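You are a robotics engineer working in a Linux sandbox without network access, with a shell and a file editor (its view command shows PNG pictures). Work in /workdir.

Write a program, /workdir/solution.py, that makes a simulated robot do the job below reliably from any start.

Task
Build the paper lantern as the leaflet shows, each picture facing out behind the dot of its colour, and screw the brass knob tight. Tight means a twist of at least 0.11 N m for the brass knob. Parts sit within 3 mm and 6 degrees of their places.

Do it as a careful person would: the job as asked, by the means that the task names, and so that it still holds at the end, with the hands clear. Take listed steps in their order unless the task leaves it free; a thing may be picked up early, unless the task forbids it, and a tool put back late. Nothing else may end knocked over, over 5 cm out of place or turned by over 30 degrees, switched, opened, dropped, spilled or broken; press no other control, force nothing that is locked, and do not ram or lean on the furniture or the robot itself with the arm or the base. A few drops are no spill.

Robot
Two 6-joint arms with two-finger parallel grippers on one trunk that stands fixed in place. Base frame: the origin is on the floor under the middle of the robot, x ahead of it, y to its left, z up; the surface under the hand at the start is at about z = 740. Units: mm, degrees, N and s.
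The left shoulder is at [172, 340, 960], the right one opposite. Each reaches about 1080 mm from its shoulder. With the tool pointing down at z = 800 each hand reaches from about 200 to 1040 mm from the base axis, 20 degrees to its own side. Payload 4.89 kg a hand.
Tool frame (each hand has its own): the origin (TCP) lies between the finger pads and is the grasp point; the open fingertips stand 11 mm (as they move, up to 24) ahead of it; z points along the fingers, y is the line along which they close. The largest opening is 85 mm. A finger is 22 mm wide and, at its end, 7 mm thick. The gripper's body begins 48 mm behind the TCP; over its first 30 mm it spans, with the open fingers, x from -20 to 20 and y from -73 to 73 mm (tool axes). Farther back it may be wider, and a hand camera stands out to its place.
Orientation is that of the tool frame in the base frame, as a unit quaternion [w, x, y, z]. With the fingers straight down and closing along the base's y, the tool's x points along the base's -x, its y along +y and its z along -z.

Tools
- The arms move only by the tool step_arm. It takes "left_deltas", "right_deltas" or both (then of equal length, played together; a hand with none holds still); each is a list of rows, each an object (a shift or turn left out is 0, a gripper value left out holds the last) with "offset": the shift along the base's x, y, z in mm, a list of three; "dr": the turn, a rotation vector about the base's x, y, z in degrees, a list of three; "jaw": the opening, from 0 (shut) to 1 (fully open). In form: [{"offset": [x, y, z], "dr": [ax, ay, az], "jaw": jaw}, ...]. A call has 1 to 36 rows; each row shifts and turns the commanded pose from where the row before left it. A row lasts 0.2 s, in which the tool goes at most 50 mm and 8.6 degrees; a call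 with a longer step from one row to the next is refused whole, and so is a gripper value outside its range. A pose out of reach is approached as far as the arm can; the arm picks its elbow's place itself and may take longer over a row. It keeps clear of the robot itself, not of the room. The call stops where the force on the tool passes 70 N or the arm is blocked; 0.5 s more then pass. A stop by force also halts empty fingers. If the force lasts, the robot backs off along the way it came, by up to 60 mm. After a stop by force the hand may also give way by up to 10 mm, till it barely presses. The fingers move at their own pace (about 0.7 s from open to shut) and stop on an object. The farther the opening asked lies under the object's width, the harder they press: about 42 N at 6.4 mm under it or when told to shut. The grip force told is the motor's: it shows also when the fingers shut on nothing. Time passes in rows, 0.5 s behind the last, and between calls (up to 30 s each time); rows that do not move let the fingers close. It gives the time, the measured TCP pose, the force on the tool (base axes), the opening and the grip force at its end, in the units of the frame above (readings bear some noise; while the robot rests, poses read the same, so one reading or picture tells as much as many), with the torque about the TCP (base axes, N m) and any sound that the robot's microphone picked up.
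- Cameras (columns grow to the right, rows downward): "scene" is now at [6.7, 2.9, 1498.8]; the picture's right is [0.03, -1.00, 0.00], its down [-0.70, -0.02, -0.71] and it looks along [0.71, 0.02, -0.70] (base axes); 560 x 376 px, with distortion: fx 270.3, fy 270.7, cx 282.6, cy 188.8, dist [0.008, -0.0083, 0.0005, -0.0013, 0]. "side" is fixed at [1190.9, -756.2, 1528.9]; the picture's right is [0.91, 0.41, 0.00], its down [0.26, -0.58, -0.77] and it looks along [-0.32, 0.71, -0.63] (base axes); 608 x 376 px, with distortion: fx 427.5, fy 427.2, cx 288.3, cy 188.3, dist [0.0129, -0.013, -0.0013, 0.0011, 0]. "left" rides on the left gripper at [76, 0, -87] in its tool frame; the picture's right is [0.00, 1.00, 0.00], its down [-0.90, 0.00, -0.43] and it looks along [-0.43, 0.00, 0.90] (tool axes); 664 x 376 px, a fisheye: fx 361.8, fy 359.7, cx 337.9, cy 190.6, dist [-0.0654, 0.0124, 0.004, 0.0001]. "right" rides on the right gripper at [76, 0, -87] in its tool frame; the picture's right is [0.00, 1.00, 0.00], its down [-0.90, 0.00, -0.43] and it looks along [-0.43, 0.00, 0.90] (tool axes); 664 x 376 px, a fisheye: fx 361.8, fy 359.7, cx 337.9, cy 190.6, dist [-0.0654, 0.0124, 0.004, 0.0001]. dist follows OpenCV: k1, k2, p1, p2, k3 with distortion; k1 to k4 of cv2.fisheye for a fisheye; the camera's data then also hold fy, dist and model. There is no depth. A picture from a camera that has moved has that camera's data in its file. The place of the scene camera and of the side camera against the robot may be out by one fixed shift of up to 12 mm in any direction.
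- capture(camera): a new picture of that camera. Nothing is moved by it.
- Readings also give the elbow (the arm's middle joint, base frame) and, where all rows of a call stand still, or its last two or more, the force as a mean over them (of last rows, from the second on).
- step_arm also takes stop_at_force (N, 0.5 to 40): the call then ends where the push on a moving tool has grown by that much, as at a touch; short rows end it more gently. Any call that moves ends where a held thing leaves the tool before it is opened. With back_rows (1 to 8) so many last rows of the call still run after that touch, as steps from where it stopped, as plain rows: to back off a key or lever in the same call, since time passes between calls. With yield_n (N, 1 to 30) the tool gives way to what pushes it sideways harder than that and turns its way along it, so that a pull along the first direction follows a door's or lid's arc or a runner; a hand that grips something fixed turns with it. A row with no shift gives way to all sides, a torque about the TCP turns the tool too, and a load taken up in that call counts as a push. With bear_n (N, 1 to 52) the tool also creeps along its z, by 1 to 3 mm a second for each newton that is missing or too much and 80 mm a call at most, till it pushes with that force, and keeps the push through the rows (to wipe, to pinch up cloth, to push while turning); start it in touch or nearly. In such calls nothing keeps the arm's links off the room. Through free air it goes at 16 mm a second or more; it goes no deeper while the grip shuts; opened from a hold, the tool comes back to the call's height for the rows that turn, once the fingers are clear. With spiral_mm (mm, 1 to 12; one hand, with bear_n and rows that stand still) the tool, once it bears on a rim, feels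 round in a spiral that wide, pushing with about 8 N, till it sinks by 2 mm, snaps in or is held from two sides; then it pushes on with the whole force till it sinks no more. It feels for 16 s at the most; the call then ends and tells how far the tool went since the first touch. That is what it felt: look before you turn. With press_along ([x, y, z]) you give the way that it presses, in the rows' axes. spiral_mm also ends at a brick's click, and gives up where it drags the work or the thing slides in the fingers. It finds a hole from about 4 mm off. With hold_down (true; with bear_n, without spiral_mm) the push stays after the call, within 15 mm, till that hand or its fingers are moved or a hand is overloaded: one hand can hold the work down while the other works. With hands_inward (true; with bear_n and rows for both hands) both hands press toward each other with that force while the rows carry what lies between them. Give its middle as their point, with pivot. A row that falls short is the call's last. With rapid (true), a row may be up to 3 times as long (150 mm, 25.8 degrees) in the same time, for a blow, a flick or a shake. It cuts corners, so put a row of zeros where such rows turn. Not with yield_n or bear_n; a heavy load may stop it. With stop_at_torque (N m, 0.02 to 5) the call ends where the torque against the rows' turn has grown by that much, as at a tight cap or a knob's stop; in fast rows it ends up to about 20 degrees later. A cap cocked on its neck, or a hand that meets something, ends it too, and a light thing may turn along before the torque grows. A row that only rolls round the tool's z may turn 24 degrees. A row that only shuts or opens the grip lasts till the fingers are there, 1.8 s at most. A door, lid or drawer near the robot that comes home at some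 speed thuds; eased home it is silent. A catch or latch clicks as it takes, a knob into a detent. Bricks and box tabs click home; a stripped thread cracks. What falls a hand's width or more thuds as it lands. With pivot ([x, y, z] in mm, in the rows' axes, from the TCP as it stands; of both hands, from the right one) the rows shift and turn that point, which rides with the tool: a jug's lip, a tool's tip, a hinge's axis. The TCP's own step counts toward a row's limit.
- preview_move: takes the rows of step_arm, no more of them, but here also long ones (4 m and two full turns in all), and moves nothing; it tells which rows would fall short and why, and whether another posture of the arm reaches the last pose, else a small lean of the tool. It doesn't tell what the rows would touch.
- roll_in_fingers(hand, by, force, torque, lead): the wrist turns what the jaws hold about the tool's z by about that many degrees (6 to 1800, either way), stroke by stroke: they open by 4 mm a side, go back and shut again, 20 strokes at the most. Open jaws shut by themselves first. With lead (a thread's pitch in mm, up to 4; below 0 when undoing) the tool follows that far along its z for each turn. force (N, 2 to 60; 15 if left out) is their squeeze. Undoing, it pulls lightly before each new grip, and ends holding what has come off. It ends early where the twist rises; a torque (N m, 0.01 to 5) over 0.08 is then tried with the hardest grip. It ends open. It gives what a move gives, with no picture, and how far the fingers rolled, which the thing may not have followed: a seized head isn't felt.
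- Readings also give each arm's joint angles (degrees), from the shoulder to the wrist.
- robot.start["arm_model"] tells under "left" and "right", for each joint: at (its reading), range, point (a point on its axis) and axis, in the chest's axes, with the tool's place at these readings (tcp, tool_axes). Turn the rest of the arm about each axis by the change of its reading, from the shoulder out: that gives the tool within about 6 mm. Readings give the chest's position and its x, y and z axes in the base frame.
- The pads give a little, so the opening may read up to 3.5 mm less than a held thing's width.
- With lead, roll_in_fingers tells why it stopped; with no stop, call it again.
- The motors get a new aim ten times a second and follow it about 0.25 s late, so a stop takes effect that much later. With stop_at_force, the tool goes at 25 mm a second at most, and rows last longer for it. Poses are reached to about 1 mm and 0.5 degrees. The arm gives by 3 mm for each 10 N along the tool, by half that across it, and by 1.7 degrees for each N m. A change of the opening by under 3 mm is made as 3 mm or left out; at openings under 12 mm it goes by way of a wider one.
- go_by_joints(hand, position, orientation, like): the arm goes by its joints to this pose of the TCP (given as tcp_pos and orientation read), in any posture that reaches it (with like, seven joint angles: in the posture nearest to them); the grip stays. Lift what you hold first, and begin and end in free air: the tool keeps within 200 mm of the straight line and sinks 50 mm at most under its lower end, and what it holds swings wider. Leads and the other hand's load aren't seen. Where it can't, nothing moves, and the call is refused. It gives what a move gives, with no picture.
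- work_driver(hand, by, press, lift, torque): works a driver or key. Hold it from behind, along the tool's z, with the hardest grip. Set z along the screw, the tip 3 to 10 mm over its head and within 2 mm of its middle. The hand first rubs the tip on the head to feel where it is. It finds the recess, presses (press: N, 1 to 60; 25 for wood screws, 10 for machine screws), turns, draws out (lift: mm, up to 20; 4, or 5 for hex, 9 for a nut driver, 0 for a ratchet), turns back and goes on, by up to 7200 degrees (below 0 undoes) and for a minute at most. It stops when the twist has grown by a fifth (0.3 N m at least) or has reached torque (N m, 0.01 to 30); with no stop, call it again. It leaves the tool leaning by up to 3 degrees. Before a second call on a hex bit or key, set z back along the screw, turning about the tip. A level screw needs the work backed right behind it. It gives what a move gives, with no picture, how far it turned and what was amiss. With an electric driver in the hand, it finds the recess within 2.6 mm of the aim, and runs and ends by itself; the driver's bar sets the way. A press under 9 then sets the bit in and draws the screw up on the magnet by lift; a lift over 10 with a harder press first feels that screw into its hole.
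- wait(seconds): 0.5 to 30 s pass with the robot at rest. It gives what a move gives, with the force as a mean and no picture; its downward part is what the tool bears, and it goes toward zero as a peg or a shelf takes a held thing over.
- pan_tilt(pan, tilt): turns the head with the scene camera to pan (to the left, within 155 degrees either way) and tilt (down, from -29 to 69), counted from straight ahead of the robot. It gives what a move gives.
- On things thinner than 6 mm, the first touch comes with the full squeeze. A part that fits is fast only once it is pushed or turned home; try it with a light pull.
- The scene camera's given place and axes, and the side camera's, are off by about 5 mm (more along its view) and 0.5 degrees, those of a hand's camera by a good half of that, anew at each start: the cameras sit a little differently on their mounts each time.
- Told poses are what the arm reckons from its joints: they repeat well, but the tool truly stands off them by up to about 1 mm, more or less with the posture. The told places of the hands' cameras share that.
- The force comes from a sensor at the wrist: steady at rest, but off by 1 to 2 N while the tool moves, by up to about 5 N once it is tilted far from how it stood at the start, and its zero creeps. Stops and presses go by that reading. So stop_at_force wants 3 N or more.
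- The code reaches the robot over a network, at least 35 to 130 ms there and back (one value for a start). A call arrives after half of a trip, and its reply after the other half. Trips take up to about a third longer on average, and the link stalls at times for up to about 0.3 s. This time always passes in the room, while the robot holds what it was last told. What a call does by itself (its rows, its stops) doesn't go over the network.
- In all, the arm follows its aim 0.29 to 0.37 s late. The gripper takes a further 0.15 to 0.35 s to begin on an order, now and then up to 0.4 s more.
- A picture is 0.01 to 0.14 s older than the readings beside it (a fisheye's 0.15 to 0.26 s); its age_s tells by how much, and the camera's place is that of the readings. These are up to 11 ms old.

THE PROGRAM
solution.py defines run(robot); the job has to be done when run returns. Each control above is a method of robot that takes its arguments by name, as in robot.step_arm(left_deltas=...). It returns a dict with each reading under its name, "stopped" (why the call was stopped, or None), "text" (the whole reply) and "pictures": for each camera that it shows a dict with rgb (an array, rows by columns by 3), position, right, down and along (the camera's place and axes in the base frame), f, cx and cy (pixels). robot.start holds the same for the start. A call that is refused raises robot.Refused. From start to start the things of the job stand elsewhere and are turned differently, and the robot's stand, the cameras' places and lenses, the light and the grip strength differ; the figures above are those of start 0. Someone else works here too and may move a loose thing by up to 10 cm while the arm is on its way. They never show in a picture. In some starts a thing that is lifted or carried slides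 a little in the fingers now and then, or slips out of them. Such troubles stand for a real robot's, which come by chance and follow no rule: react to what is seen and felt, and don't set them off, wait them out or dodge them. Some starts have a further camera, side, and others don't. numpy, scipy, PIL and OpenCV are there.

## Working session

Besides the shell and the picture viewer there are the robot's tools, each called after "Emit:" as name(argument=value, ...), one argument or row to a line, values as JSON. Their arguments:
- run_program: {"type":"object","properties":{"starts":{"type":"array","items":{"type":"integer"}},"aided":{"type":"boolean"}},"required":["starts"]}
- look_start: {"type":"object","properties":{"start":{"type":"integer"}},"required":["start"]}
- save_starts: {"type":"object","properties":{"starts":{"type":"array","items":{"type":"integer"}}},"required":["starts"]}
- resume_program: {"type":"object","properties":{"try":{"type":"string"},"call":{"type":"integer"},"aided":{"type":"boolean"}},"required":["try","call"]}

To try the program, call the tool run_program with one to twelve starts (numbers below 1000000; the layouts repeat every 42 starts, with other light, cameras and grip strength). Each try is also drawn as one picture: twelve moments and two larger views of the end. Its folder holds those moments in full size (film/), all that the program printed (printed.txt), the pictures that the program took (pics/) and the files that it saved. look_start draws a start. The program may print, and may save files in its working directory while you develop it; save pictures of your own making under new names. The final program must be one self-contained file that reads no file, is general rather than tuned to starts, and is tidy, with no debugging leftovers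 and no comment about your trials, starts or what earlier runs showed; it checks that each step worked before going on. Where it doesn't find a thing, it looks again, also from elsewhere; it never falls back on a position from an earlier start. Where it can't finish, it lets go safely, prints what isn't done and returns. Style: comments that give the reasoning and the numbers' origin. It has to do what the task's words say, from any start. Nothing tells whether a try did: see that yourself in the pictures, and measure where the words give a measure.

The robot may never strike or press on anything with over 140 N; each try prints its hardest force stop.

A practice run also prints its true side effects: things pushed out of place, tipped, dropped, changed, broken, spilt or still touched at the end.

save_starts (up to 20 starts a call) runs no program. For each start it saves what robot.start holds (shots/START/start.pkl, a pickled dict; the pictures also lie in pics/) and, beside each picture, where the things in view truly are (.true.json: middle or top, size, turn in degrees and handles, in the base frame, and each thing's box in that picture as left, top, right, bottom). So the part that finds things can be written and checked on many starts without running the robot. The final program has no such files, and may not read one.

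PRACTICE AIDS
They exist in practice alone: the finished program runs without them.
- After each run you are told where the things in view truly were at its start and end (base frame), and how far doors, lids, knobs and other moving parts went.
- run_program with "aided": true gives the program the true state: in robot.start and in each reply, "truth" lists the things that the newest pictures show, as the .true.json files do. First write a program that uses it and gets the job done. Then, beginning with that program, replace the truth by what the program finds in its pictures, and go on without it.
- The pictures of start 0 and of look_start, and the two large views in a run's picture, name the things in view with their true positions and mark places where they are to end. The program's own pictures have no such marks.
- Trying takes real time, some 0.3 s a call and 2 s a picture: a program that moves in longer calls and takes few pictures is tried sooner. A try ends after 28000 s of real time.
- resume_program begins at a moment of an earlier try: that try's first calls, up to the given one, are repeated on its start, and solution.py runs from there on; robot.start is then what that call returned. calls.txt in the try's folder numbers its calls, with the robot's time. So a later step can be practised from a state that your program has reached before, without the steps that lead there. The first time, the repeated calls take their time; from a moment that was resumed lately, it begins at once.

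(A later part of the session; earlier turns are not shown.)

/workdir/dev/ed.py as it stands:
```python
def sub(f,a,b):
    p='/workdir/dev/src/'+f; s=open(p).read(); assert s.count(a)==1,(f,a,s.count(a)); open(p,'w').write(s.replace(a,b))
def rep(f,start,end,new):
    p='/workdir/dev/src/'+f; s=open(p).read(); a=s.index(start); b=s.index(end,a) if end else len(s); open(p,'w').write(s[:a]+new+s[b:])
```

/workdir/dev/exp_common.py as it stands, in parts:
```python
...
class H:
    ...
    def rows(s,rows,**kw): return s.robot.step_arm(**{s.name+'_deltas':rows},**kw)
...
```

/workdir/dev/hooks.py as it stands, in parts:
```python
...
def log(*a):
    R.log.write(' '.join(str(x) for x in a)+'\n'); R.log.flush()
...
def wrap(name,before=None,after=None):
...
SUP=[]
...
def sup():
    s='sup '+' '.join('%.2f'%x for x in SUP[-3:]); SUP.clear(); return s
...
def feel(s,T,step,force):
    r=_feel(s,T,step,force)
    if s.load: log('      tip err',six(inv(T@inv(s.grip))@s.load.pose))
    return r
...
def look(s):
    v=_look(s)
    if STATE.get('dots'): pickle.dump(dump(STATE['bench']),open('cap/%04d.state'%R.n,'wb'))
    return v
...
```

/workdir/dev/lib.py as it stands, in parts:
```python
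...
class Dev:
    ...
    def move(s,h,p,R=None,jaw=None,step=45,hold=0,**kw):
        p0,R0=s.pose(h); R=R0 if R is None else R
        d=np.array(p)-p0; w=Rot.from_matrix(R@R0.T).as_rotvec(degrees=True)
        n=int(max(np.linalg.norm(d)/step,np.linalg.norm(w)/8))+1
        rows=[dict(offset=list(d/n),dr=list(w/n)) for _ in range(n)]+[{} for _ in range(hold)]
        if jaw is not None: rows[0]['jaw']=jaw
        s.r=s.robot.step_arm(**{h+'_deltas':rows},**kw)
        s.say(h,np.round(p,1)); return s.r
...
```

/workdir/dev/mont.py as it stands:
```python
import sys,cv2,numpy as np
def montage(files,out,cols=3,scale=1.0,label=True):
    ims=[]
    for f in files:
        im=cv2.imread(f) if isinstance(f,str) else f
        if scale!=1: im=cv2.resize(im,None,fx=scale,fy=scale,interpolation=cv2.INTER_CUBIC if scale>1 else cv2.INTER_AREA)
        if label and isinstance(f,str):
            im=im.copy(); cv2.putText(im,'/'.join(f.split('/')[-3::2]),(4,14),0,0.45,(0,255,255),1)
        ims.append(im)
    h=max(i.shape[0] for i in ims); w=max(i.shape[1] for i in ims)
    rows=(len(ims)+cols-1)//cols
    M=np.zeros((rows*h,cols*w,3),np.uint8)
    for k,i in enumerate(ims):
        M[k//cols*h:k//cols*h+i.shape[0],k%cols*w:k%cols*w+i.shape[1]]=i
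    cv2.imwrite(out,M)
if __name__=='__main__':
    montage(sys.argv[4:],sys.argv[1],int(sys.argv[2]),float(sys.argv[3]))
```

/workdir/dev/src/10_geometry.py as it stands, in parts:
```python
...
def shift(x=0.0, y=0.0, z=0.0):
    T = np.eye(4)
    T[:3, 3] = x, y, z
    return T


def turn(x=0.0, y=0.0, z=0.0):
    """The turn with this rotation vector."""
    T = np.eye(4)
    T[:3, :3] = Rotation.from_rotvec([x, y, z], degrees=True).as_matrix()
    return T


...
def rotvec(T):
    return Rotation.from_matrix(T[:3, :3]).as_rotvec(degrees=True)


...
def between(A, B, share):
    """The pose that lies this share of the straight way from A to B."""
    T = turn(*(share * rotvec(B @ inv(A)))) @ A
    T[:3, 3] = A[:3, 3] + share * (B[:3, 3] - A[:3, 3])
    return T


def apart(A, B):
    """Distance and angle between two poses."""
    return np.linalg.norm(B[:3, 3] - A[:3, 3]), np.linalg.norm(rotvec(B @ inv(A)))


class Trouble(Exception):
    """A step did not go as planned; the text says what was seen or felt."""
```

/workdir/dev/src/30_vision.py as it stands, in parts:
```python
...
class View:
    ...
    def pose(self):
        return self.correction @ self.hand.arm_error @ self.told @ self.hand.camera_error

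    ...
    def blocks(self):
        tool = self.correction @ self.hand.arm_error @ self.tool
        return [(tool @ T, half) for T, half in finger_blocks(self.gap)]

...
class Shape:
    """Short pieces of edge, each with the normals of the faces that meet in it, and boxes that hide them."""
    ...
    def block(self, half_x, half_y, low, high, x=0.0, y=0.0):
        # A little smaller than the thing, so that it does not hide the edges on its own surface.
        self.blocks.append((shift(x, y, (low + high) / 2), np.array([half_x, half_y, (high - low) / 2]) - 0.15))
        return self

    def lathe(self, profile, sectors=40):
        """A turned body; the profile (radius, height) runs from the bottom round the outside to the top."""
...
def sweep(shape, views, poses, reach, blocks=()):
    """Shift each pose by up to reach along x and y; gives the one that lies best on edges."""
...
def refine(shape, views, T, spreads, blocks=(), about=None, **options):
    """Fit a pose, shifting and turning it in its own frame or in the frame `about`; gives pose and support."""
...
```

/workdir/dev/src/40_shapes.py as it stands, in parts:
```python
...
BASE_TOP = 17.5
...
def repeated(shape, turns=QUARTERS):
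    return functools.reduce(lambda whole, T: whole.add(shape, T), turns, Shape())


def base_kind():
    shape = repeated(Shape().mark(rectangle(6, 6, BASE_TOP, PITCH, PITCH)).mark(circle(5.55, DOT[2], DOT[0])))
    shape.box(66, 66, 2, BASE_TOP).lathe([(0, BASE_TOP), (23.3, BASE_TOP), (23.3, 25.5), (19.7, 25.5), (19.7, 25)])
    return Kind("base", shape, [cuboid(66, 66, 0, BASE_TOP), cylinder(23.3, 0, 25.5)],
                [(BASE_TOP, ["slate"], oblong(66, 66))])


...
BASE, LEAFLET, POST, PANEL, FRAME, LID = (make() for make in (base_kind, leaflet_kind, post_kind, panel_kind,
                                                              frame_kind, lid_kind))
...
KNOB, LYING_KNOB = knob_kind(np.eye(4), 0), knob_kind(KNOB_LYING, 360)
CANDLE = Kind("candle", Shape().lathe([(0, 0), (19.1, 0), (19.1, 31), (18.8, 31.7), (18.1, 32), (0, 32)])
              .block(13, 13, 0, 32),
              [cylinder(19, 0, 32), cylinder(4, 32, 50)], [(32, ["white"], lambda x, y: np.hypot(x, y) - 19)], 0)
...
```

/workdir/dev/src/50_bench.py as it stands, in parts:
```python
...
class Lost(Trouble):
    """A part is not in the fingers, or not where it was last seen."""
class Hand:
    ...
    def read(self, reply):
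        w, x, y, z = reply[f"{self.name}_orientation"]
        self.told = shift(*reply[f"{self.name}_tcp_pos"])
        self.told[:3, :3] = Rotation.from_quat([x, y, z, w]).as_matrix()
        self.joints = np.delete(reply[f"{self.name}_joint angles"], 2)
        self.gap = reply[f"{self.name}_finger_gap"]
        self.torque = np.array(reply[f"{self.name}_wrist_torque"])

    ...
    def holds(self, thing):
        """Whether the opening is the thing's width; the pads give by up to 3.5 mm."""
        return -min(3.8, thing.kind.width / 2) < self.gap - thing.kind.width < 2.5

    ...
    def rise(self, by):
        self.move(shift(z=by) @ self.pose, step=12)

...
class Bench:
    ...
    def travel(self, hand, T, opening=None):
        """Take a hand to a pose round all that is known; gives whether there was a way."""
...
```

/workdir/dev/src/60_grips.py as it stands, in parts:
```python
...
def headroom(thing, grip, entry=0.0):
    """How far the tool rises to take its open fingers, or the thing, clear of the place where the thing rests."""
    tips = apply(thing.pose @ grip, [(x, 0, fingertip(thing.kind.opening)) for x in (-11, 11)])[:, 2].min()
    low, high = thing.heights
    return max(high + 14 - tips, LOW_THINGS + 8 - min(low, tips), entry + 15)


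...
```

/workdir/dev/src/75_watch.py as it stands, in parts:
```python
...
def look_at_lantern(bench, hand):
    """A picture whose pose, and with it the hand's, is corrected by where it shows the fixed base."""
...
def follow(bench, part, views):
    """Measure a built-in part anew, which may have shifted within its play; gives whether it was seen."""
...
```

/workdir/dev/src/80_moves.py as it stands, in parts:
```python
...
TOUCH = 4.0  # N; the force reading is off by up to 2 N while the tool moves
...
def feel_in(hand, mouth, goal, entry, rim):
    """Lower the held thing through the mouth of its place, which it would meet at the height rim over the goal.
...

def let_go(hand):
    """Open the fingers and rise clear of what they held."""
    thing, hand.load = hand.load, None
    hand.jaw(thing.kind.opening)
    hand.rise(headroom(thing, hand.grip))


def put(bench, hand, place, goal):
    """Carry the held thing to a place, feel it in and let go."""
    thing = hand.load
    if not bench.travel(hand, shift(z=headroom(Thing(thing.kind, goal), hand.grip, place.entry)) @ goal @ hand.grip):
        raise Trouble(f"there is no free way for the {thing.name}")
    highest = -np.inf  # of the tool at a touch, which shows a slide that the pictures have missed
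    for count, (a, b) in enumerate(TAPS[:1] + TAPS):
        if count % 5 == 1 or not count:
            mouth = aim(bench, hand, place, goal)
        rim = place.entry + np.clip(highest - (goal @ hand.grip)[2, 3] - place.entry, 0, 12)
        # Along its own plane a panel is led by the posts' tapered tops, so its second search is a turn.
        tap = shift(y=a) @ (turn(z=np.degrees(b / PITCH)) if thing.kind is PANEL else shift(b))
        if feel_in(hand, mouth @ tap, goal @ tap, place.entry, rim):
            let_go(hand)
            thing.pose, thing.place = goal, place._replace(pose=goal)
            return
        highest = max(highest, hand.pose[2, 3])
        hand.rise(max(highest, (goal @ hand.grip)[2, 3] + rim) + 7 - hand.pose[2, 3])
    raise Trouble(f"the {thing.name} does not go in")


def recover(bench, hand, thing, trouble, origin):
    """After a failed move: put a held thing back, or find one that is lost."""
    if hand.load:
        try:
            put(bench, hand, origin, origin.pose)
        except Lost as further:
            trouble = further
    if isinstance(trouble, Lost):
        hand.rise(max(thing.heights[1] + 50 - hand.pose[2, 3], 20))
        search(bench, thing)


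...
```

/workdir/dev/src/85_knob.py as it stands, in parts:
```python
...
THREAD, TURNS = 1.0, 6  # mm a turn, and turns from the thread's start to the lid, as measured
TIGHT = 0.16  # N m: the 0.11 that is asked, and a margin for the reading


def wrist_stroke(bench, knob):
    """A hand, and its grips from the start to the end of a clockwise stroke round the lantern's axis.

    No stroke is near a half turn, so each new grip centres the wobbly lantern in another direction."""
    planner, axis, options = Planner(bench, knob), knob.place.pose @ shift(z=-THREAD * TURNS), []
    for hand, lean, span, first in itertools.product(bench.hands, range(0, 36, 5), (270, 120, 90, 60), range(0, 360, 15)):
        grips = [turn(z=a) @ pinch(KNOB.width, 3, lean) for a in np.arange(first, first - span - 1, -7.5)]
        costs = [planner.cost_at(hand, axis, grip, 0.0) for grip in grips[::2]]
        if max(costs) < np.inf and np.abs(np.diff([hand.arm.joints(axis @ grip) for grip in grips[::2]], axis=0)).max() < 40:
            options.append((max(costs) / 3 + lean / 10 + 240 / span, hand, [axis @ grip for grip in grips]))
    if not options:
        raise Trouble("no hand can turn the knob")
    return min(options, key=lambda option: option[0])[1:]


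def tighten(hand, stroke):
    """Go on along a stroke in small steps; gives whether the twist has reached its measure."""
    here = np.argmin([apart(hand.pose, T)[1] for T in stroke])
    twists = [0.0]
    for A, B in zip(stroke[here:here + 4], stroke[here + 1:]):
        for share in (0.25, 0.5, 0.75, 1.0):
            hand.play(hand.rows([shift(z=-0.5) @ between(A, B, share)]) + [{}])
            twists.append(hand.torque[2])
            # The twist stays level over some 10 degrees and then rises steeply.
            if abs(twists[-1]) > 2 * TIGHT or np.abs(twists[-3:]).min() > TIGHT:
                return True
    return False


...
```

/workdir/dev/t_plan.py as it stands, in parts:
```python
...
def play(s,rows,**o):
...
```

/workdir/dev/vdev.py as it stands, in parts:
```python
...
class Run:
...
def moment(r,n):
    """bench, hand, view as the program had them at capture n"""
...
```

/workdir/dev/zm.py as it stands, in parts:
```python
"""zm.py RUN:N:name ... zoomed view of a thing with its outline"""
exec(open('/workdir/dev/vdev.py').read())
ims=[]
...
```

View /tmp/m.png

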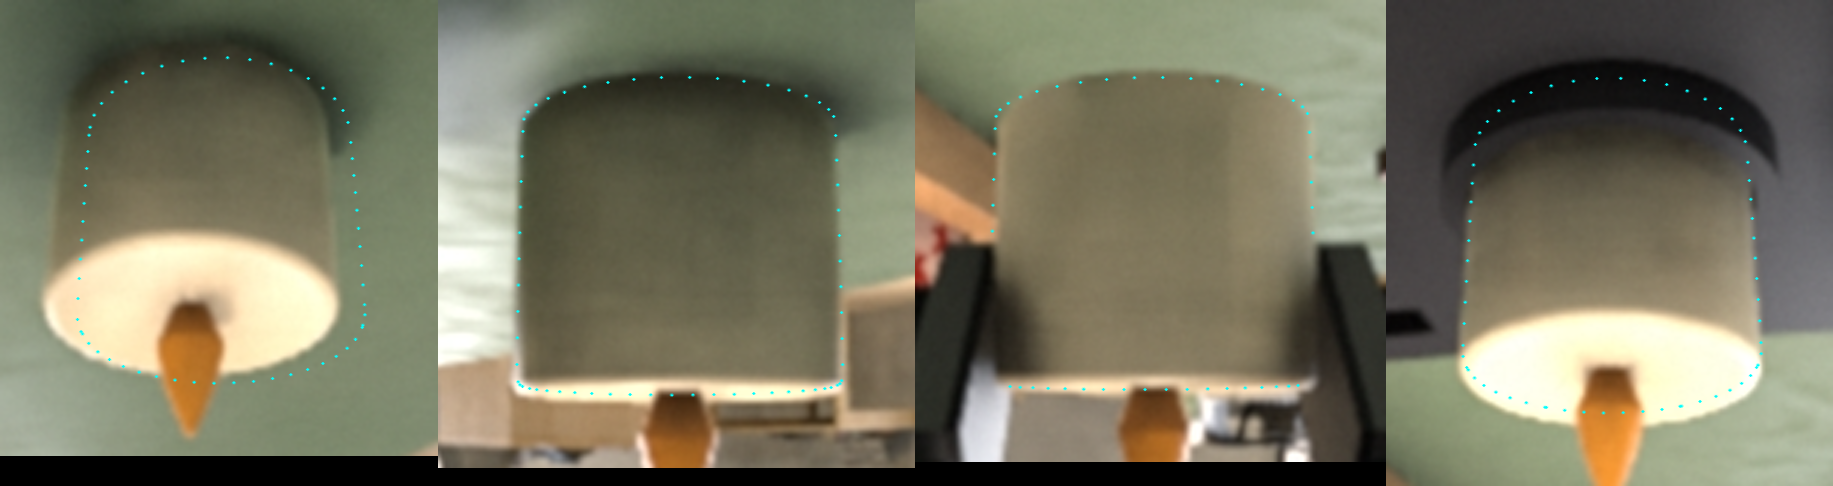

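```bash
cd /workdir; cat > /tmp/c.py <<'E'
exec(open('/workdir/dev/vdev.py').read())
import re
cases=[]
for d in sorted(glob.glob('/workdir/runs/024_*')):
    L=open(d+'/log.txt').read().split('\n'); last=None
    for l in L:
        m=re.match(r'#(\d+) capture',l)
        if m: last=int(m.group(1))
        m=re.match(r'\s+(confirm|grip|follow) candle',l)
        if m: cases.append((os.path.basename(d),last,m.group(1)))
M=[(moment(Run(r),n),w) for r,n,w in cases]
ring=repeated(Shape().block(1.45,5.6,BASE_TOP,25.5,21.3),[turn(z=a) for a in range(0,360,30)])
def mk(r,h,flame):
    s=Shape().lathe([(0,0),(r,0),(r,h),(0,h)]).block(13,13,0,h)
    if flame: s.lathe([(2.9,h),(4,37.5),(0.5,50)],12)
    return s
for name,shape in [('old',CANDLE.shape)]+[((r,h,f),mk(r,h,f)) for r,h,f in ((19.1,32,0),(19.1,32.5,0),(19.1,33,0),(19.4,32.5,0),(19.1,32.5,1))]:
    out={'confirm':[],'grip':[],'follow':[]}
    for (b,h,v),w in M:
        c=b.all(CANDLE)[0]; base=b.all(BASE)[0]
        bl=b.blocks(c)+([(base.pose@T,hf) for T,hf in ring.blocks] if name!='old' else [])
        T=sweep(shape,[v],[c.pose],6,bl)
        p,s=refine(shape,[v],T,[1.5,1.5,.5 if w!='confirm' else 0,0.5*(w!='confirm'),0.5*(w!='confirm'),0],bl); out[w].append(s)
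    print(name,' '.join('%s mean %.2f min %.2f'%(k,np.mean(x),np.min(x)) for k,x in out.items()))
E
python3 /tmp/c.py
```

```text
old confirm mean 0.86 min 0.62 grip mean 0.87 min 0.60 follow mean 0.72 min 0.62
(19.1, 32, 0) confirm mean 0.78 min 0.63 grip mean 0.76 min 0.65 follow mean 0.87 min 0.81
(19.1, 32.5, 0) confirm mean 0.73 min 0.58 grip mean 0.71 min 0.63 follow mean 0.88 min 0.82
(19.1, 33, 0) confirm mean 0.71 min 0.57 grip mean 0.63 min 0.58 follow mean 0.88 min 0.82
(19.4, 32.5, 0) confirm mean 0.61 min 0.50 grip mean 0.65 min 0.53 follow mean 0.88 min 0.79
(19.1, 32.5, 1) confirm mean 0.76 min 0.62 grip mean 0.72 min 0.61 follow mean 0.86 min 0.82
```

```bash
cd /workdir; python3 - <<'E'
s=open('/tmp/c.py').read()
a=s.index('def mk'); b=s.index("    out={")
s=s[:a]+'''def mk(r,h,flame,rim=None):
    s=Shape().lathe([(0,0),(r,0),(r,h),(0,h)] if not rim else [(0, 0), (19.1, 0), (19.1, 31), (18.8, 31.7), (18.1, 32), (0, 32)]).block(13,13,0,h)
    if rim==2: s.sharp|=(abs(s.pieces[:,0,2]-31.7)<0.01)
    if flame: s.lathe([(2.9,h),(4,37.5),(0.5,50)],12)
    return s
for name,shape in [(a,mk(*a)) for a in ((19.1,32,0,1),(19.1,32,0,2),(19.1,32,1,2),(18.9,32,0),(18.9,31.6,0),(19,31.7,0),(19,31.7,1),(18.8,31.8,1))]:
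'''+s[b:]
open('/tmp/c.py','w').write(s)
E
python3 /tmp/c.py
```

```text
(19.1, 32, 0, 1) confirm mean 0.86 min 0.62 grip mean 0.87 min 0.60 follow mean 0.87 min 0.62
(19.1, 32, 0, 2) confirm mean 0.77 min 0.60 grip mean 0.77 min 0.65 follow mean 0.76 min 0.66
(19.1, 32, 1, 2) confirm mean 0.78 min 0.64 grip mean 0.75 min 0.67 follow mean 0.77 min 0.68
(18.9, 32, 0) confirm mean 0.79 min 0.62 grip mean 0.76 min 0.68 follow mean 0.76 min 0.63
(18.9, 31.6, 0) confirm mean 0.79 min 0.61 grip mean 0.76 min 0.71 follow mean 0.73 min 0.55
(19, 31.7, 0) confirm mean 0.81 min 0.64 grip mean 0.77 min 0.65 follow mean 0.82 min 0.68
(19, 31.7, 1) confirm mean 0.82 min 0.68 grip mean 0.78 min 0.76 follow mean 0.82 min 0.65
(18.8, 31.8, 1) confirm mean 0.79 min 0.60 grip mean 0.77 min 0.71 follow mean 0.67 min 0.60
```

```bash
cd /workdir; sed -i 's/for a in ((19.1,32,0,1).*/for a in ((19.1,31.7,1),(19.1,32,1),(19.1,31.7,0),(19.15,31.5,1))]:/' /tmp/c.py; python3 /tmp/c.py
```

```text
(19.1, 31.7, 1) confirm mean 0.82 min 0.71 grip mean 0.77 min 0.73 follow mean 0.85 min 0.75
(19.1, 32, 1) confirm mean 0.80 min 0.68 grip mean 0.77 min 0.73 follow mean 0.87 min 0.80
(19.1, 31.7, 0) confirm mean 0.80 min 0.67 grip mean 0.76 min 0.67 follow mean 0.86 min 0.80
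(19.15, 31.5, 1) confirm mean 0.82 min 0.69 grip mean 0.77 min 0.73 follow mean 0.85 min 0.72
```

```bash
cd /workdir/dev; cp -r src /tmp/src_024; python3 - <<'E'
from ed import *
sub('40_shapes.py','''    shape.box(66, 66, 2, BASE_TOP).lathe([(0, BASE_TOP), (23.3, BASE_TOP), (23.3, 25.5), (19.7, 25.5), (19.7, 25)])
''','''    shape.box(66, 66, 2, BASE_TOP).lathe([(0, BASE_TOP), (23.3, BASE_TOP), (23.3, 25.5), (19.7, 25.5), (19.7, 25)])
    ring = repeated(Shape().block(1.45, 5.6, BASE_TOP, 25.5, 21.3), [turn(z=a) for a in range(0, 360, 30)])
    shape.add(ring, np.eye(4))
''')
sub('40_shapes.py','''Shape().lathe([(0, 0), (19.1, 0), (19.1, 31), (18.8, 31.7), (18.1, 32), (0, 32)])
              .block(13, 13, 0, 32),''','''Shape().lathe([(0, 0), (19.1, 0), (19.1, 31.8), (0, 31.8)]).block(13, 13, 0, 31.8)
              .lathe([(2.9, 31.8), (4, 37.5), (0.5, 50)], 12),''')
sub('80_moves.py','''def let_go(hand):''','''def has_caught(bench, hand, lid):
    """Whether the held knob has caught on its thread: then a light pull takes the lid along."""
    blocks, low = bench.blocks(lid), hand.pose
    pose, _ = refine(LID.shape, [hand.look()], lid.pose, [1.5, 1.5, 1.5, 0.5, 0.5, 1], blocks)
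    hand.rise(4)  # the lid stays in the frame, into which it sinks by 7 mm
    view = hand.look()
    stayed, came = (refine(LID.shape, [view], T, [0.5, 0.5, 0.3, 0.3, 0.3, 0.3], bench.blocks(lid))[1]
                    for T in (pose, shift(*(hand.pose - low)[:3, 3]) @ pose))
    if stayed > came + 0.1:
        return False
    hand.feel(shift(z=-3) @ low, 1, TOUCH)
    return True


def let_go(hand):''')
sub('80_moves.py','''        if feel_in(hand, mouth @ tap, goal @ tap, place.entry, rim):
''','''        entered = feel_in(hand, mouth @ tap, goal @ tap, place.entry, rim)
        if place.supports and place.supports[0].kind is LID:
            entered = has_caught(bench, hand, *place.supports)  # the knob sinks too little for its height to tell
        if entered:
''')
sub('80_moves.py','''    if isinstance(trouble, Lost):
        hand.rise''','''    if isinstance(trouble, Lost):
        hand.jaw(thing.kind.opening)
        hand.rise''')
rep('85_knob.py','TIGHT = 0.16','def wrist_stroke','''# N m. On the lid the twist rises to a level of 0.15 to 0.2, over the 0.11 that is asked, and
# about 15 degrees on it climbs by 0.1 a degree. The reading is good to about 0.03.
SEATED, FIRM = 0.14, 0.24


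''')
rep('85_knob.py','def tighten',None,'''def tighten(hand, stroke, zero):
    """Turn degree by degree, as the twist cannot be stopped in time in a quick row; gives whether it is tight."""
    poses = [between(A, B, share) for A, B in zip(stroke[:7], stroke[1:]) for share in np.arange(7) / 7]
    twists = []
    for A, B in zip(poses, poses[1:]):
        # From pose to pose and not from the measured one, whose errors would add up against the held knob.
        hand.play([{"offset": list((B - A)[:3, 3]), "dr": list(rotvec(B @ inv(A)))}])
        twists.append(hand.torque[2] - zero)
        if twists[-1] > FIRM or len(twists) > 20 and min(twists[-20:]) > SEATED:
            return True
    return False


def spin(hand, stroke, pace):
    """Turn through a stroke at this pace (degrees a row); gives whether the twist has risen on the way."""
    # The hand sinks a little more than the thread, which presses the knob on with about 2 N.
    sinking = [shift(z=-z) @ T for z, T in zip(np.linspace(0, 1, len(stroke)), stroke)]
    return bool(hand.play(hand.rows(sinking[1:], angle=pace), stop_at_torque=0.08))


def turn_back(hand, stroke):
    here = np.argmin([apart(hand.pose, T)[1] for T in stroke])
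    if np.allclose(stroke[0][:3, 2], -UP):
        # Only the last joint turns, so the way back may be quick.
        hand.play(hand.rows(stroke[:here + 1:3][::-1], angle=25) + [{}, {}], rapid=True)
    else:
        hand.move(*stroke[here::-1])
    if apart(hand.pose, stroke[0])[0] > 1.5:
        hand.move(stroke[0])


def screw(bench, knob):
    """Turn the knob from above, stroke by stroke, until it is tight."""
    knob.kind = KNOB
    hand, stroke = wrist_stroke(bench, knob)
    if not bench.travel(hand, shift(z=headroom(knob, inv(knob.pose) @ stroke[0])) @ stroke[0], KNOB.opening):
        raise Trouble("there is no free way to the knob")
    if not follow(bench, knob, [look_at_lantern(bench, hand)]):
        raise Lost("the knob does not stand on the lid")
    if hand.feel(shift(*(knob.pose - knob.place.pose)[:2, 3]) @ stroke[0], 5, TOUCH):
        raise Lost("the fingers met something on their way to the knob")
    span, seated, tight = 7.5 * (len(stroke) - 1), False, False
    for turned in np.arange(0, 2 * TURNS * 360, span):
        zero = hand.torque[2]
        hand.jaw(KNOB.shut)
        held = hand.holds(knob)
        if held and seated:
            seated, tight = False, tighten(hand, stroke, zero)
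        elif held:
            seated = spin(hand, stroke, 8.0 if turned + span < TURNS * 360 - 40 else 2.6)
        hand.jaw(KNOB.opening)
        if tight or not held:
            break
        turn_back(hand, stroke)
    hand.rise(60)
    if not tight:
        raise Trouble("the knob does not get tight")
    knob.pose = knob.place.pose @ shift(z=-THREAD * TURNS)
''')
E
cat >> hooks.py <<'E'
wrap('has_caught',lambda *a:SUP.clear(),lambda r,p,dt,*a:log('   caught',r,sup()))
E
python3 -c "exec(open('/workdir/dev/vdev.py').read())"; cat cfg.json; cat /workdir/solution.py
```

```text
{"checkpoints":true}
exec(open('/workdir/dev/main.py').read())
```

Emit:
run_program(
  starts=[1008,1009,1011,1012,1014,1015,1016,1017],
  aided=true,
)

```text
start 1008: the program ran to its end; ended at 956 s after 424 calls; force stops 0; side effects: none; picture: runs/025_start1008/film.png
truly, at the start (base frame, mm): battery candle middle [693.0, 188.0, 765.0], turned -18.0 degrees; frosted glass chimney middle [765.0, 368.0, 773.0], turned -50.0 degrees; grooved post middle [923.0, 459.0, 812.0], turned 81.0 degrees; grooved post middle [874.0, 467.0, 812.0], turned -9.0 degrees; grooved post middle [825.0, 475.0, 812.0], turned -99.0 degrees; grooved post middle [775.0, 483.0, 812.0], turned -9.0 degrees; yellow ginkgo panel middle [799.0, -343.0, 800.0], turned 89.0 degrees; red maple panel middle [711.0, -398.0, 800.0], turned 99.0 degrees; green bamboo panel middle [797.0, -451.0, 800.0], turned 89.0 degrees; purple violet panel middle [694.0, -291.0, 800.0], turned 99.0 degrees; top frame middle [1047.0, -208.0, 745.0], turned -6.0 degrees; lantern lid middle [650.0, 454.0, 757.0], turned -12.0 degrees; brass knob middle [773.0, 149.0, 751.0], turned 65.0 degrees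; post holder middle [849.0, 471.0, 749.0], turned 81.0 degrees; panel holder middle [702.0, -345.0, 754.0], turned 99.0 degrees; panel holder middle [798.0, -397.0, 754.0], turned 89.0 degrees
truly, at the end (base frame, mm): battery candle middle [850.0, 0.0, 783.0], turned -18.0 degrees; frosted glass chimney middle [852.0, -1.0, 791.0], turned -91.0 degrees; grooved post middle [898.0, -48.0, 812.0], turned 89.0 degrees; grooved post middle [802.0, 48.0, 812.0], turned -90.0 degrees; grooved post middle [898.0, 48.0, 812.0], turned 180.0 degrees; grooved post middle [802.0, -48.0, 812.0], turned 0.0 degrees; yellow ginkgo panel middle [898.0, -1.0, 812.0], turned 89.0 degrees; red maple panel middle [850.0, 48.0, 812.0], turned 179.0 degrees; green bamboo panel middle [802.0, 1.0, 812.0], turned -91.0 degrees; purple violet panel middle [849.0, -48.0, 812.0], turned -1.0 degrees; top frame middle [850.0, 0.0, 874.0], turned -1.0 degrees; lantern lid middle [850.0, 0.0, 890.0], turned -92.0 degrees; brass knob middle [850.0, 0.0, 914.0], turned 127.0 degrees
Trying again: the lid is not where it was.
The lantern is built and its knob is tight.
calls 424 clock 956 real 1060 cpu 36

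start 1009: the program ran to its end; ended at 912 s after 391 calls; force stops 0; side effects: none; picture: runs/025_start1009/film.png
truly, at the start (base frame, mm): battery candle middle [641.0, -157.0, 765.0], turned 63.0 degrees; frosted glass chimney middle [563.0, 135.0, 773.0], turned -43.0 degrees; grooved post middle [629.0, 368.0, 812.0], turned 79.0 degrees; grooved post middle [579.0, 378.0, 812.0], turned -11.0 degrees; grooved post middle [530.0, 387.0, 812.0], turned -101.0 degrees; grooved post middle [481.0, 396.0, 812.0], turned -11.0 degrees; yellow ginkgo panel middle [720.0, -416.0, 800.0], turned 87.0 degrees; red maple panel middle [622.0, -387.0, 800.0], turned 88.0 degrees; green bamboo panel middle [714.0, -524.0, 800.0], turned 87.0 degrees; purple violet panel middle [626.0, -279.0, 800.0], turned 88.0 degrees; top frame middle [784.0, -239.0, 745.0], turned -8.0 degrees; lantern lid middle [877.0, 287.0, 757.0], turned 98.0 degrees; brass knob middle [773.0, 138.0, 751.0], turned -155.0 degrees; panel holder middle [624.0, -333.0, 754.0], turned 88.0 degrees; leaflet middle [401.0, -86.0, 873.0], turned 90.0 degrees; panel holder middle [717.0, -470.0, 754.0], turned 87.0 degrees
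truly, at the end (base frame, mm): battery candle middle [750.0, -50.0, 783.0], turned 83.0 degrees; frosted glass chimney middle [751.0, -50.0, 791.0], turned -63.0 degrees; grooved post middle [798.0, -98.0, 812.0], turned 90.0 degrees; grooved post middle [702.0, -98.0, 812.0], turned 0.0 degrees; grooved post middle [798.0, -2.0, 812.0], turned 179.0 degrees; grooved post middle [702.0, -2.0, 812.0], turned -90.0 degrees; yellow ginkgo panel middle [798.0, -51.0, 812.0], turned 90.0 degrees; red maple panel middle [751.0, -2.0, 812.0], turned 179.0 degrees; green bamboo panel middle [702.0, -49.0, 812.0], turned -90.0 degrees; purple violet panel middle [750.0, -98.0, 812.0], turned -1.0 degrees; top frame middle [750.0, -50.0, 874.0], turned -1.0 degrees; lantern lid middle [750.0, -50.0, 889.0], turned 88.0 degrees; brass knob middle [750.0, -50.0, 914.0], turned -113.0 degrees; post holder middle [555.0, 382.0, 749.0], turned 79.0 degrees
The lantern is built and its knob is tight.
calls 391 clock 912 real 985 cpu 40

start 1011: the program ran to its end; ended at 905 s after 384 calls; force stops 0; side effects: none; picture: runs/025_start1011/film.png
truly, at the start (base frame, mm): battery candle middle [569.0, -170.0, 765.0], turned 98.0 degrees; frosted glass chimney middle [805.0, 84.0, 773.0], turned -101.0 degrees; grooved post middle [693.0, 358.0, 812.0], turned 126.0 degrees; grooved post middle [653.0, 328.0, 812.0], turned 36.0 degrees; grooved post middle [612.0, 298.0, 812.0], turned -54.0 degrees; grooved post middle [572.0, 269.0, 812.0], turned 36.0 degrees; yellow ginkgo panel middle [689.0, -419.0, 800.0], turned 93.0 degrees; red maple panel middle [607.0, -510.0, 800.0], turned 93.0 degrees; green bamboo panel middle [694.0, -527.0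, 800.0], turned 93.0 degrees; purple violet panel middle [601.0, -402.0, 800.0], turned 93.0 degrees; top frame middle [818.0, -344.0, 745.0], turned -22.0 degrees; lantern lid middle [622.0, 45.0, 757.0], turned -54.0 degrees; brass knob middle [732.0, 28.0, 751.0], turned 169.0 degrees; panel holder middle [604.0, -456.0, 754.0], turned 93.0 degrees; panel holder middle [692.0, -473.0, 754.0], turned 93.0 degrees; post holder middle [632.0, 313.0, 749.0], turned 126.0 degrees
truly, at the end (base frame, mm): battery candle middle [749.0, -100.0, 784.0], turned 117.0 degrees; frosted glass chimney middle [750.0, -100.0, 791.0], turned -102.0 degrees; grooved post middle [702.0, -52.0, 812.0], turned -90.0 degrees; grooved post middle [702.0, -148.0, 812.0], turned 0.0 degrees; grooved post middle [798.0, -52.0, 812.0], turned 180.0 degrees; grooved post middle [798.0, -148.0, 812.0], turned 90.0 degrees; yellow ginkgo panel middle [798.0, -101.0, 812.0], turned 89.0 degrees; red maple panel middle [751.0, -52.0, 812.0], turned 179.0 degrees; green bamboo panel middle [702.0, -100.0, 812.0], turned -91.0 degrees; purple violet panel middle [750.0, -148.0, 812.0], turned -1.0 degrees; top frame middle [750.0, -100.0, 874.0], turned -1.0 degrees; lantern lid middle [750.0, -100.0, 889.0], turned -92.0 degrees; brass knob middle [750.0, -100.0, 914.0], turned -42.0 degrees; leaflet middle [412.0, -121.0, 873.0], turned 93.0 degrees
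The lantern is built and its knob is tight.
calls 384 clock 904 real 976 cpu 39

start 1012: the program ran to its end; ended at 163 s after 63 calls; force stops 0; side effects: none; picture: runs/025_start1012/film.png
truly, at the start (base frame, mm): battery candle middle [577.0, 136.0, 765.0], turned 48.0 degrees; frosted glass chimney middle [692.0, 356.0, 773.0], turned -54.0 degrees; grooved post middle [747.0, 440.0, 812.0], turned 66.0 degrees; grooved post middle [701.0, 460.0, 812.0], turned -24.0 degrees; grooved post middle [655.0, 480.0, 812.0], turned -114.0 degrees; grooved post middle [609.0, 500.0, 812.0], turned -24.0 degrees; yellow ginkgo panel middle [687.0, -341.0, 800.0], turned 92.0 degrees; red maple panel middle [604.0, -313.0, 800.0], turned 87.0 degrees; green bamboo panel middle [691.0, -449.0, 800.0], turned 92.0 degrees; purple violet panel middle [610.0, -205.0, 800.0], turned 87.0 degrees; top frame middle [860.0, -340.0, 745.0], turned 150.0 degrees; lantern lid middle [908.0, 198.0, 757.0], turned -153.0 degrees; brass knob middle [682.0, 161.0, 751.0], turned 80.0 degrees; panel holder middle [607.0, -259.0, 754.0], turned 87.0 degrees; leaflet middle [398.0, 56.0, 873.0], turned 87.0 degrees; panel holder middle [689.0, -395.0, 754.0], turned 92.0 degrees
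truly, at the end (base frame, mm): battery candle middle [577.0, 136.0, 765.0], turned 48.0 degrees; frosted glass chimney middle [692.0, 356.0, 773.0], turned -54.0 degrees; grooved post middle [747.0, 440.0, 812.0], turned 66.0 degrees; grooved post middle [701.0, 460.0, 812.0], turned -24.0 degrees; grooved post middle [655.0, 480.0, 812.0], turned -114.0 degrees; grooved post middle [609.0, 500.0, 812.0], turned -24.0 degrees; yellow ginkgo panel middle [687.0, -341.0, 800.0], turned 92.0 degrees; red maple panel middle [604.0, -313.0, 800.0], turned 87.0 degrees; green bamboo panel middle [691.0, -449.0, 800.0], turned 92.0 degrees; purple violet panel middle [610.0, -205.0, 800.0], turned 87.0 degrees; top frame middle [860.0, -340.0, 745.0], turned 150.0 degrees; lantern lid middle [908.0, 198.0, 757.0], turned -153.0 degrees; brass knob middle [682.0, 161.0, 751.0], turned 80.0 degrees
Not finished: a panel's picture cannot be made out. Put in so far: nothing.
calls 63 clock 163 real 130 cpu 18

start 1014: the program ran to its end; ended at 882 s after 387 calls; force stops 0; side effects: none; picture: runs/025_start1014/film.png
truly, at the start (base frame, mm): battery candle middle [622.0, 31.0, 765.0], turned -26.0 degrees; frosted glass chimney middle [525.0, 429.0, 773.0], turned -158.0 degrees; grooved post middle [797.0, 223.0, 812.0], turned 85.0 degrees; grooved post middle [747.0, 227.0, 812.0], turned -5.0 degrees; grooved post middle [698.0, 231.0, 812.0], turned -95.0 degrees; grooved post middle [648.0, 236.0, 812.0], turned -5.0 degrees; yellow ginkgo panel middle [770.0, -442.0, 800.0], turned 126.0 degrees; red maple panel middle [584.0, -432.0, 800.0], turned 79.0 degrees; green bamboo panel middle [834.0, -529.0, 800.0], turned 126.0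 degrees; purple violet panel middle [605.0, -326.0, 800.0], turned 79.0 degrees; top frame middle [823.0, -257.0, 745.0], turned 77.0 degrees; lantern lid middle [552.0, 251.0, 757.0], turned 169.0 degrees; brass knob middle [690.0, 86.0, 751.0], turned 19.0 degrees; panel holder middle [595.0, -379.0, 754.0], turned 79.0 degrees; panel holder middle [802.0, -485.0, 754.0], turned 126.0 degrees; leaflet middle [397.0, -61.0, 873.0], turned 95.0 degrees
truly, at the end (base frame, mm): battery candle middle [749.0, -101.0, 784.0], turned -26.0 degrees; frosted glass chimney middle [751.0, -101.0, 791.0], turned 121.0 degrees; grooved post middle [702.0, -148.0, 812.0], turned -1.0 degrees; grooved post middle [702.0, -52.0, 812.0], turned -90.0 degrees; grooved post middle [798.0, -52.0, 812.0], turned 179.0 degrees; grooved post middle [798.0, -148.0, 812.0], turned 90.0 degrees; yellow ginkgo panel middle [798.0, -100.0, 812.0], turned 89.0 degrees; red maple panel middle [751.0, -52.0, 812.0], turned 179.0 degrees; green bamboo panel middle [702.0, -99.0, 812.0], turned -91.0 degrees; purple violet panel middle [749.0, -148.0, 812.0], turned -1.0 degrees; top frame middle [750.0, -100.0, 874.0], turned 89.0 degrees; lantern lid middle [750.0, -100.0, 889.0], turned 178.0 degrees; brass knob middle [750.0, -100.0, 914.0], turned 127.0 degrees
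The lantern is built and its knob is tight.
calls 387 clock 882 real 979 cpu 40

start 1015: the program ran to its end; ended at 128 s after 56 calls; force stops 0; side effects: none; picture: runs/025_start1015/film.png
truly, at the start (base frame, mm): battery candle middle [847.0, 17.0, 765.0], turned -103.0 degrees; frosted glass chimney middle [841.0, 135.0, 773.0], turned 131.0 degrees; grooved post middle [754.0, 345.0, 812.0], turned 84.0 degrees; grooved post middle [705.0, 350.0, 812.0], turned -6.0 degrees; grooved post middle [655.0, 355.0, 812.0], turned -96.0 degrees; grooved post middle [605.0, 361.0, 812.0], turned -6.0 degrees; yellow ginkgo panel middle [828.0, -444.0, 800.0], turned 84.0 degrees; red maple panel middle [581.0, -432.0, 800.0], turned 97.0 degrees; green bamboo panel middle [816.0, -552.0, 800.0], turned 84.0 degrees; purple violet panel middle [567.0, -325.0, 800.0], turned 97.0 degrees; top frame middle [791.0, -253.0, 745.0], turned 178.0 degrees; lantern lid middle [653.0, 167.0, 757.0], turned 125.0 degrees; brass knob middle [653.0, 49.0, 751.0], turned 177.0 degrees; post holder middle [680.0, 353.0, 749.0], turned 84.0 degrees; panel holder middle [574.0, -378.0, 754.0], turned 97.0 degrees; leaflet middle [416.0, -113.0, 873.0], turned 92.0 degrees
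truly, at the end (base frame, mm): battery candle middle [847.0, 17.0, 765.0], turned -103.0 degrees; frosted glass chimney middle [841.0, 135.0, 773.0], turned 131.0 degrees; grooved post middle [754.0, 345.0, 812.0], turned 84.0 degrees; grooved post middle [705.0, 350.0, 812.0], turned -6.0 degrees; grooved post middle [655.0, 355.0, 812.0], turned -96.0 degrees; grooved post middle [605.0, 361.0, 812.0], turned -6.0 degrees; yellow ginkgo panel middle [828.0, -444.0, 800.0], turned 84.0 degrees; red maple panel middle [581.0, -432.0, 800.0], turned 97.0 degrees; green bamboo panel middle [816.0, -552.0, 800.0], turned 84.0 degrees; purple violet panel middle [567.0, -325.0, 800.0], turned 97.0 degrees; top frame middle [791.0, -253.0, 745.0], turned 178.0 degrees; lantern lid middle [653.0, 167.0, 757.0], turned 125.0 degrees; brass knob middle [653.0, 49.0, 751.0], turned 177.0 degrees
Not finished: a post's grooves cannot be made out. Put in so far: nothing.
calls 56 clock 128 real 116 cpu 19

start 1016: the program ran to its end; ended at 893 s after 368 calls; force stops 0; side effects: none; picture: runs/025_start1016/film.png
truly, at the start (base frame, mm): battery candle middle [985.0, 260.0, 765.0], turned -165.0 degrees; frosted glass chimney middle [501.0, 265.0, 773.0], turned 68.0 degrees; grooved post middle [812.0, 339.0, 812.0], turned 71.0 degrees; grooved post middle [765.0, 355.0, 812.0], turned -19.0 degrees; grooved post middle [718.0, 372.0, 812.0], turned -109.0 degrees; grooved post middle [671.0, 388.0, 812.0], turned -19.0 degrees; yellow ginkgo panel middle [745.0, -416.0, 800.0], turned 90.0 degrees; red maple panel middle [657.0, -450.0, 800.0], turned 81.0 degrees; green bamboo panel middle [745.0, -524.0, 800.0], turned 90.0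 degrees; purple violet panel middle [673.0, -343.0, 800.0], turned 81.0 degrees; top frame middle [938.0, -364.0, 745.0], turned -172.0 degrees; lantern lid middle [786.0, 200.0, 757.0], turned 26.0 degrees; brass knob middle [774.0, 104.0, 751.0], turned -175.0 degrees; post holder middle [741.0, 364.0, 749.0], turned 71.0 degrees; panel holder middle [665.0, -396.0, 754.0], turned 81.0 degrees; panel holder middle [745.0, -470.0, 754.0], turned 90.0 degrees
truly, at the end (base frame, mm): battery candle middle [800.0, -100.0, 783.0], turned 175.0 degrees; frosted glass chimney middle [801.0, -100.0, 791.0], turned 88.0 degrees; grooved post middle [848.0, -148.0, 812.0], turned 90.0 degrees; grooved post middle [752.0, -52.0, 812.0], turned -90.0 degrees; grooved post middle [752.0, -148.0, 812.0], turned 0.0 degrees; grooved post middle [848.0, -52.0, 812.0], turned 180.0 degrees; yellow ginkgo panel middle [848.0, -101.0, 812.0], turned 89.0 degrees; red maple panel middle [801.0, -52.0, 812.0], turned 180.0 degrees; green bamboo panel middle [752.0, -100.0, 812.0], turned -90.0 degrees; purple violet panel middle [799.0, -148.0, 812.0], turned 0.0 degrees; top frame middle [800.0, -100.0, 874.0], turned 179.0 degrees; lantern lid middle [800.0, -100.0, 890.0], turned -2.0 degrees; brass knob middle [800.0, -100.0, 914.0], turned 128.0 degrees
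The lantern is built and its knob is tight.
calls 368 clock 893 real 993 cpu 37

start 1017: the program ran to its end; ended at 812 s after 361 calls; force stops 0; side effects: none; picture: runs/025_start1017/film.png
truly, at the start (base frame, mm): battery candle middle [915.0, 1.0, 765.0], turned 62.0 degrees; frosted glass chimney middle [501.0, 214.0, 773.0], turned 130.0 degrees; grooved post middle [913.0, 374.0, 812.0], turned 89.0 degrees; grooved post middle [863.0, 375.0, 812.0], turned -1.0 degrees; grooved post middle [813.0, 376.0, 812.0], turned -91.0 degrees; grooved post middle [763.0, 377.0, 812.0], turned -1.0 degrees; yellow ginkgo panel middle [703.0, -376.0, 800.0], turned 87.0 degrees; red maple panel middle [628.0, -377.0, 800.0], turned 89.0 degrees; green bamboo panel middle [698.0, -484.0, 800.0], turned 87.0 degrees; purple violet panel middle [630.0, -269.0, 800.0], turned 89.0 degrees; top frame middle [836.0, -309.0, 745.0], turned 30.0 degrees; lantern lid middle [745.0, 100.0, 757.0], turned -85.0 degrees; brass knob middle [640.0, -57.0, 751.0], turned -148.0 degrees; panel holder middle [629.0, -323.0, 754.0], turned 89.0 degrees; leaflet middle [478.0, -176.0, 873.0], turned 90.0 degrees; panel holder middle [701.0, -430.0, 754.0], turned 87.0 degrees
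truly, at the end (base frame, mm): battery candle middle [800.0, -100.0, 783.0], turned 62.0 degrees; frosted glass chimney middle [801.0, -101.0, 791.0], turned 111.0 degrees; grooved post middle [848.0, -148.0, 812.0], turned 90.0 degrees; grooved post middle [752.0, -52.0, 812.0], turned -90.0 degrees; grooved post middle [848.0, -52.0, 812.0], turned 180.0 degrees; grooved post middle [752.0, -148.0, 812.0], turned 0.0 degrees; yellow ginkgo panel middle [848.0, -101.0, 812.0], turned 90.0 degrees; red maple panel middle [800.0, -52.0, 812.0], turned 180.0 degrees; green bamboo panel middle [752.0, -100.0, 812.0], turned -90.0 degrees; purple violet panel middle [799.0, -148.0, 812.0], turned 0.0 degrees; top frame middle [800.0, -100.0, 874.0], turned -1.0 degrees; lantern lid middle [800.0, -100.0, 889.0], turned -92.0 degrees; brass knob middle [800.0, -100.0, 914.0], turned 128.0 degrees; leaflet middle [478.0, -176.0, 873.0], turned 90.0 degrees
The lantern is built and its knob is tight.
calls 361 clock 812 real 914 cpu 36
```

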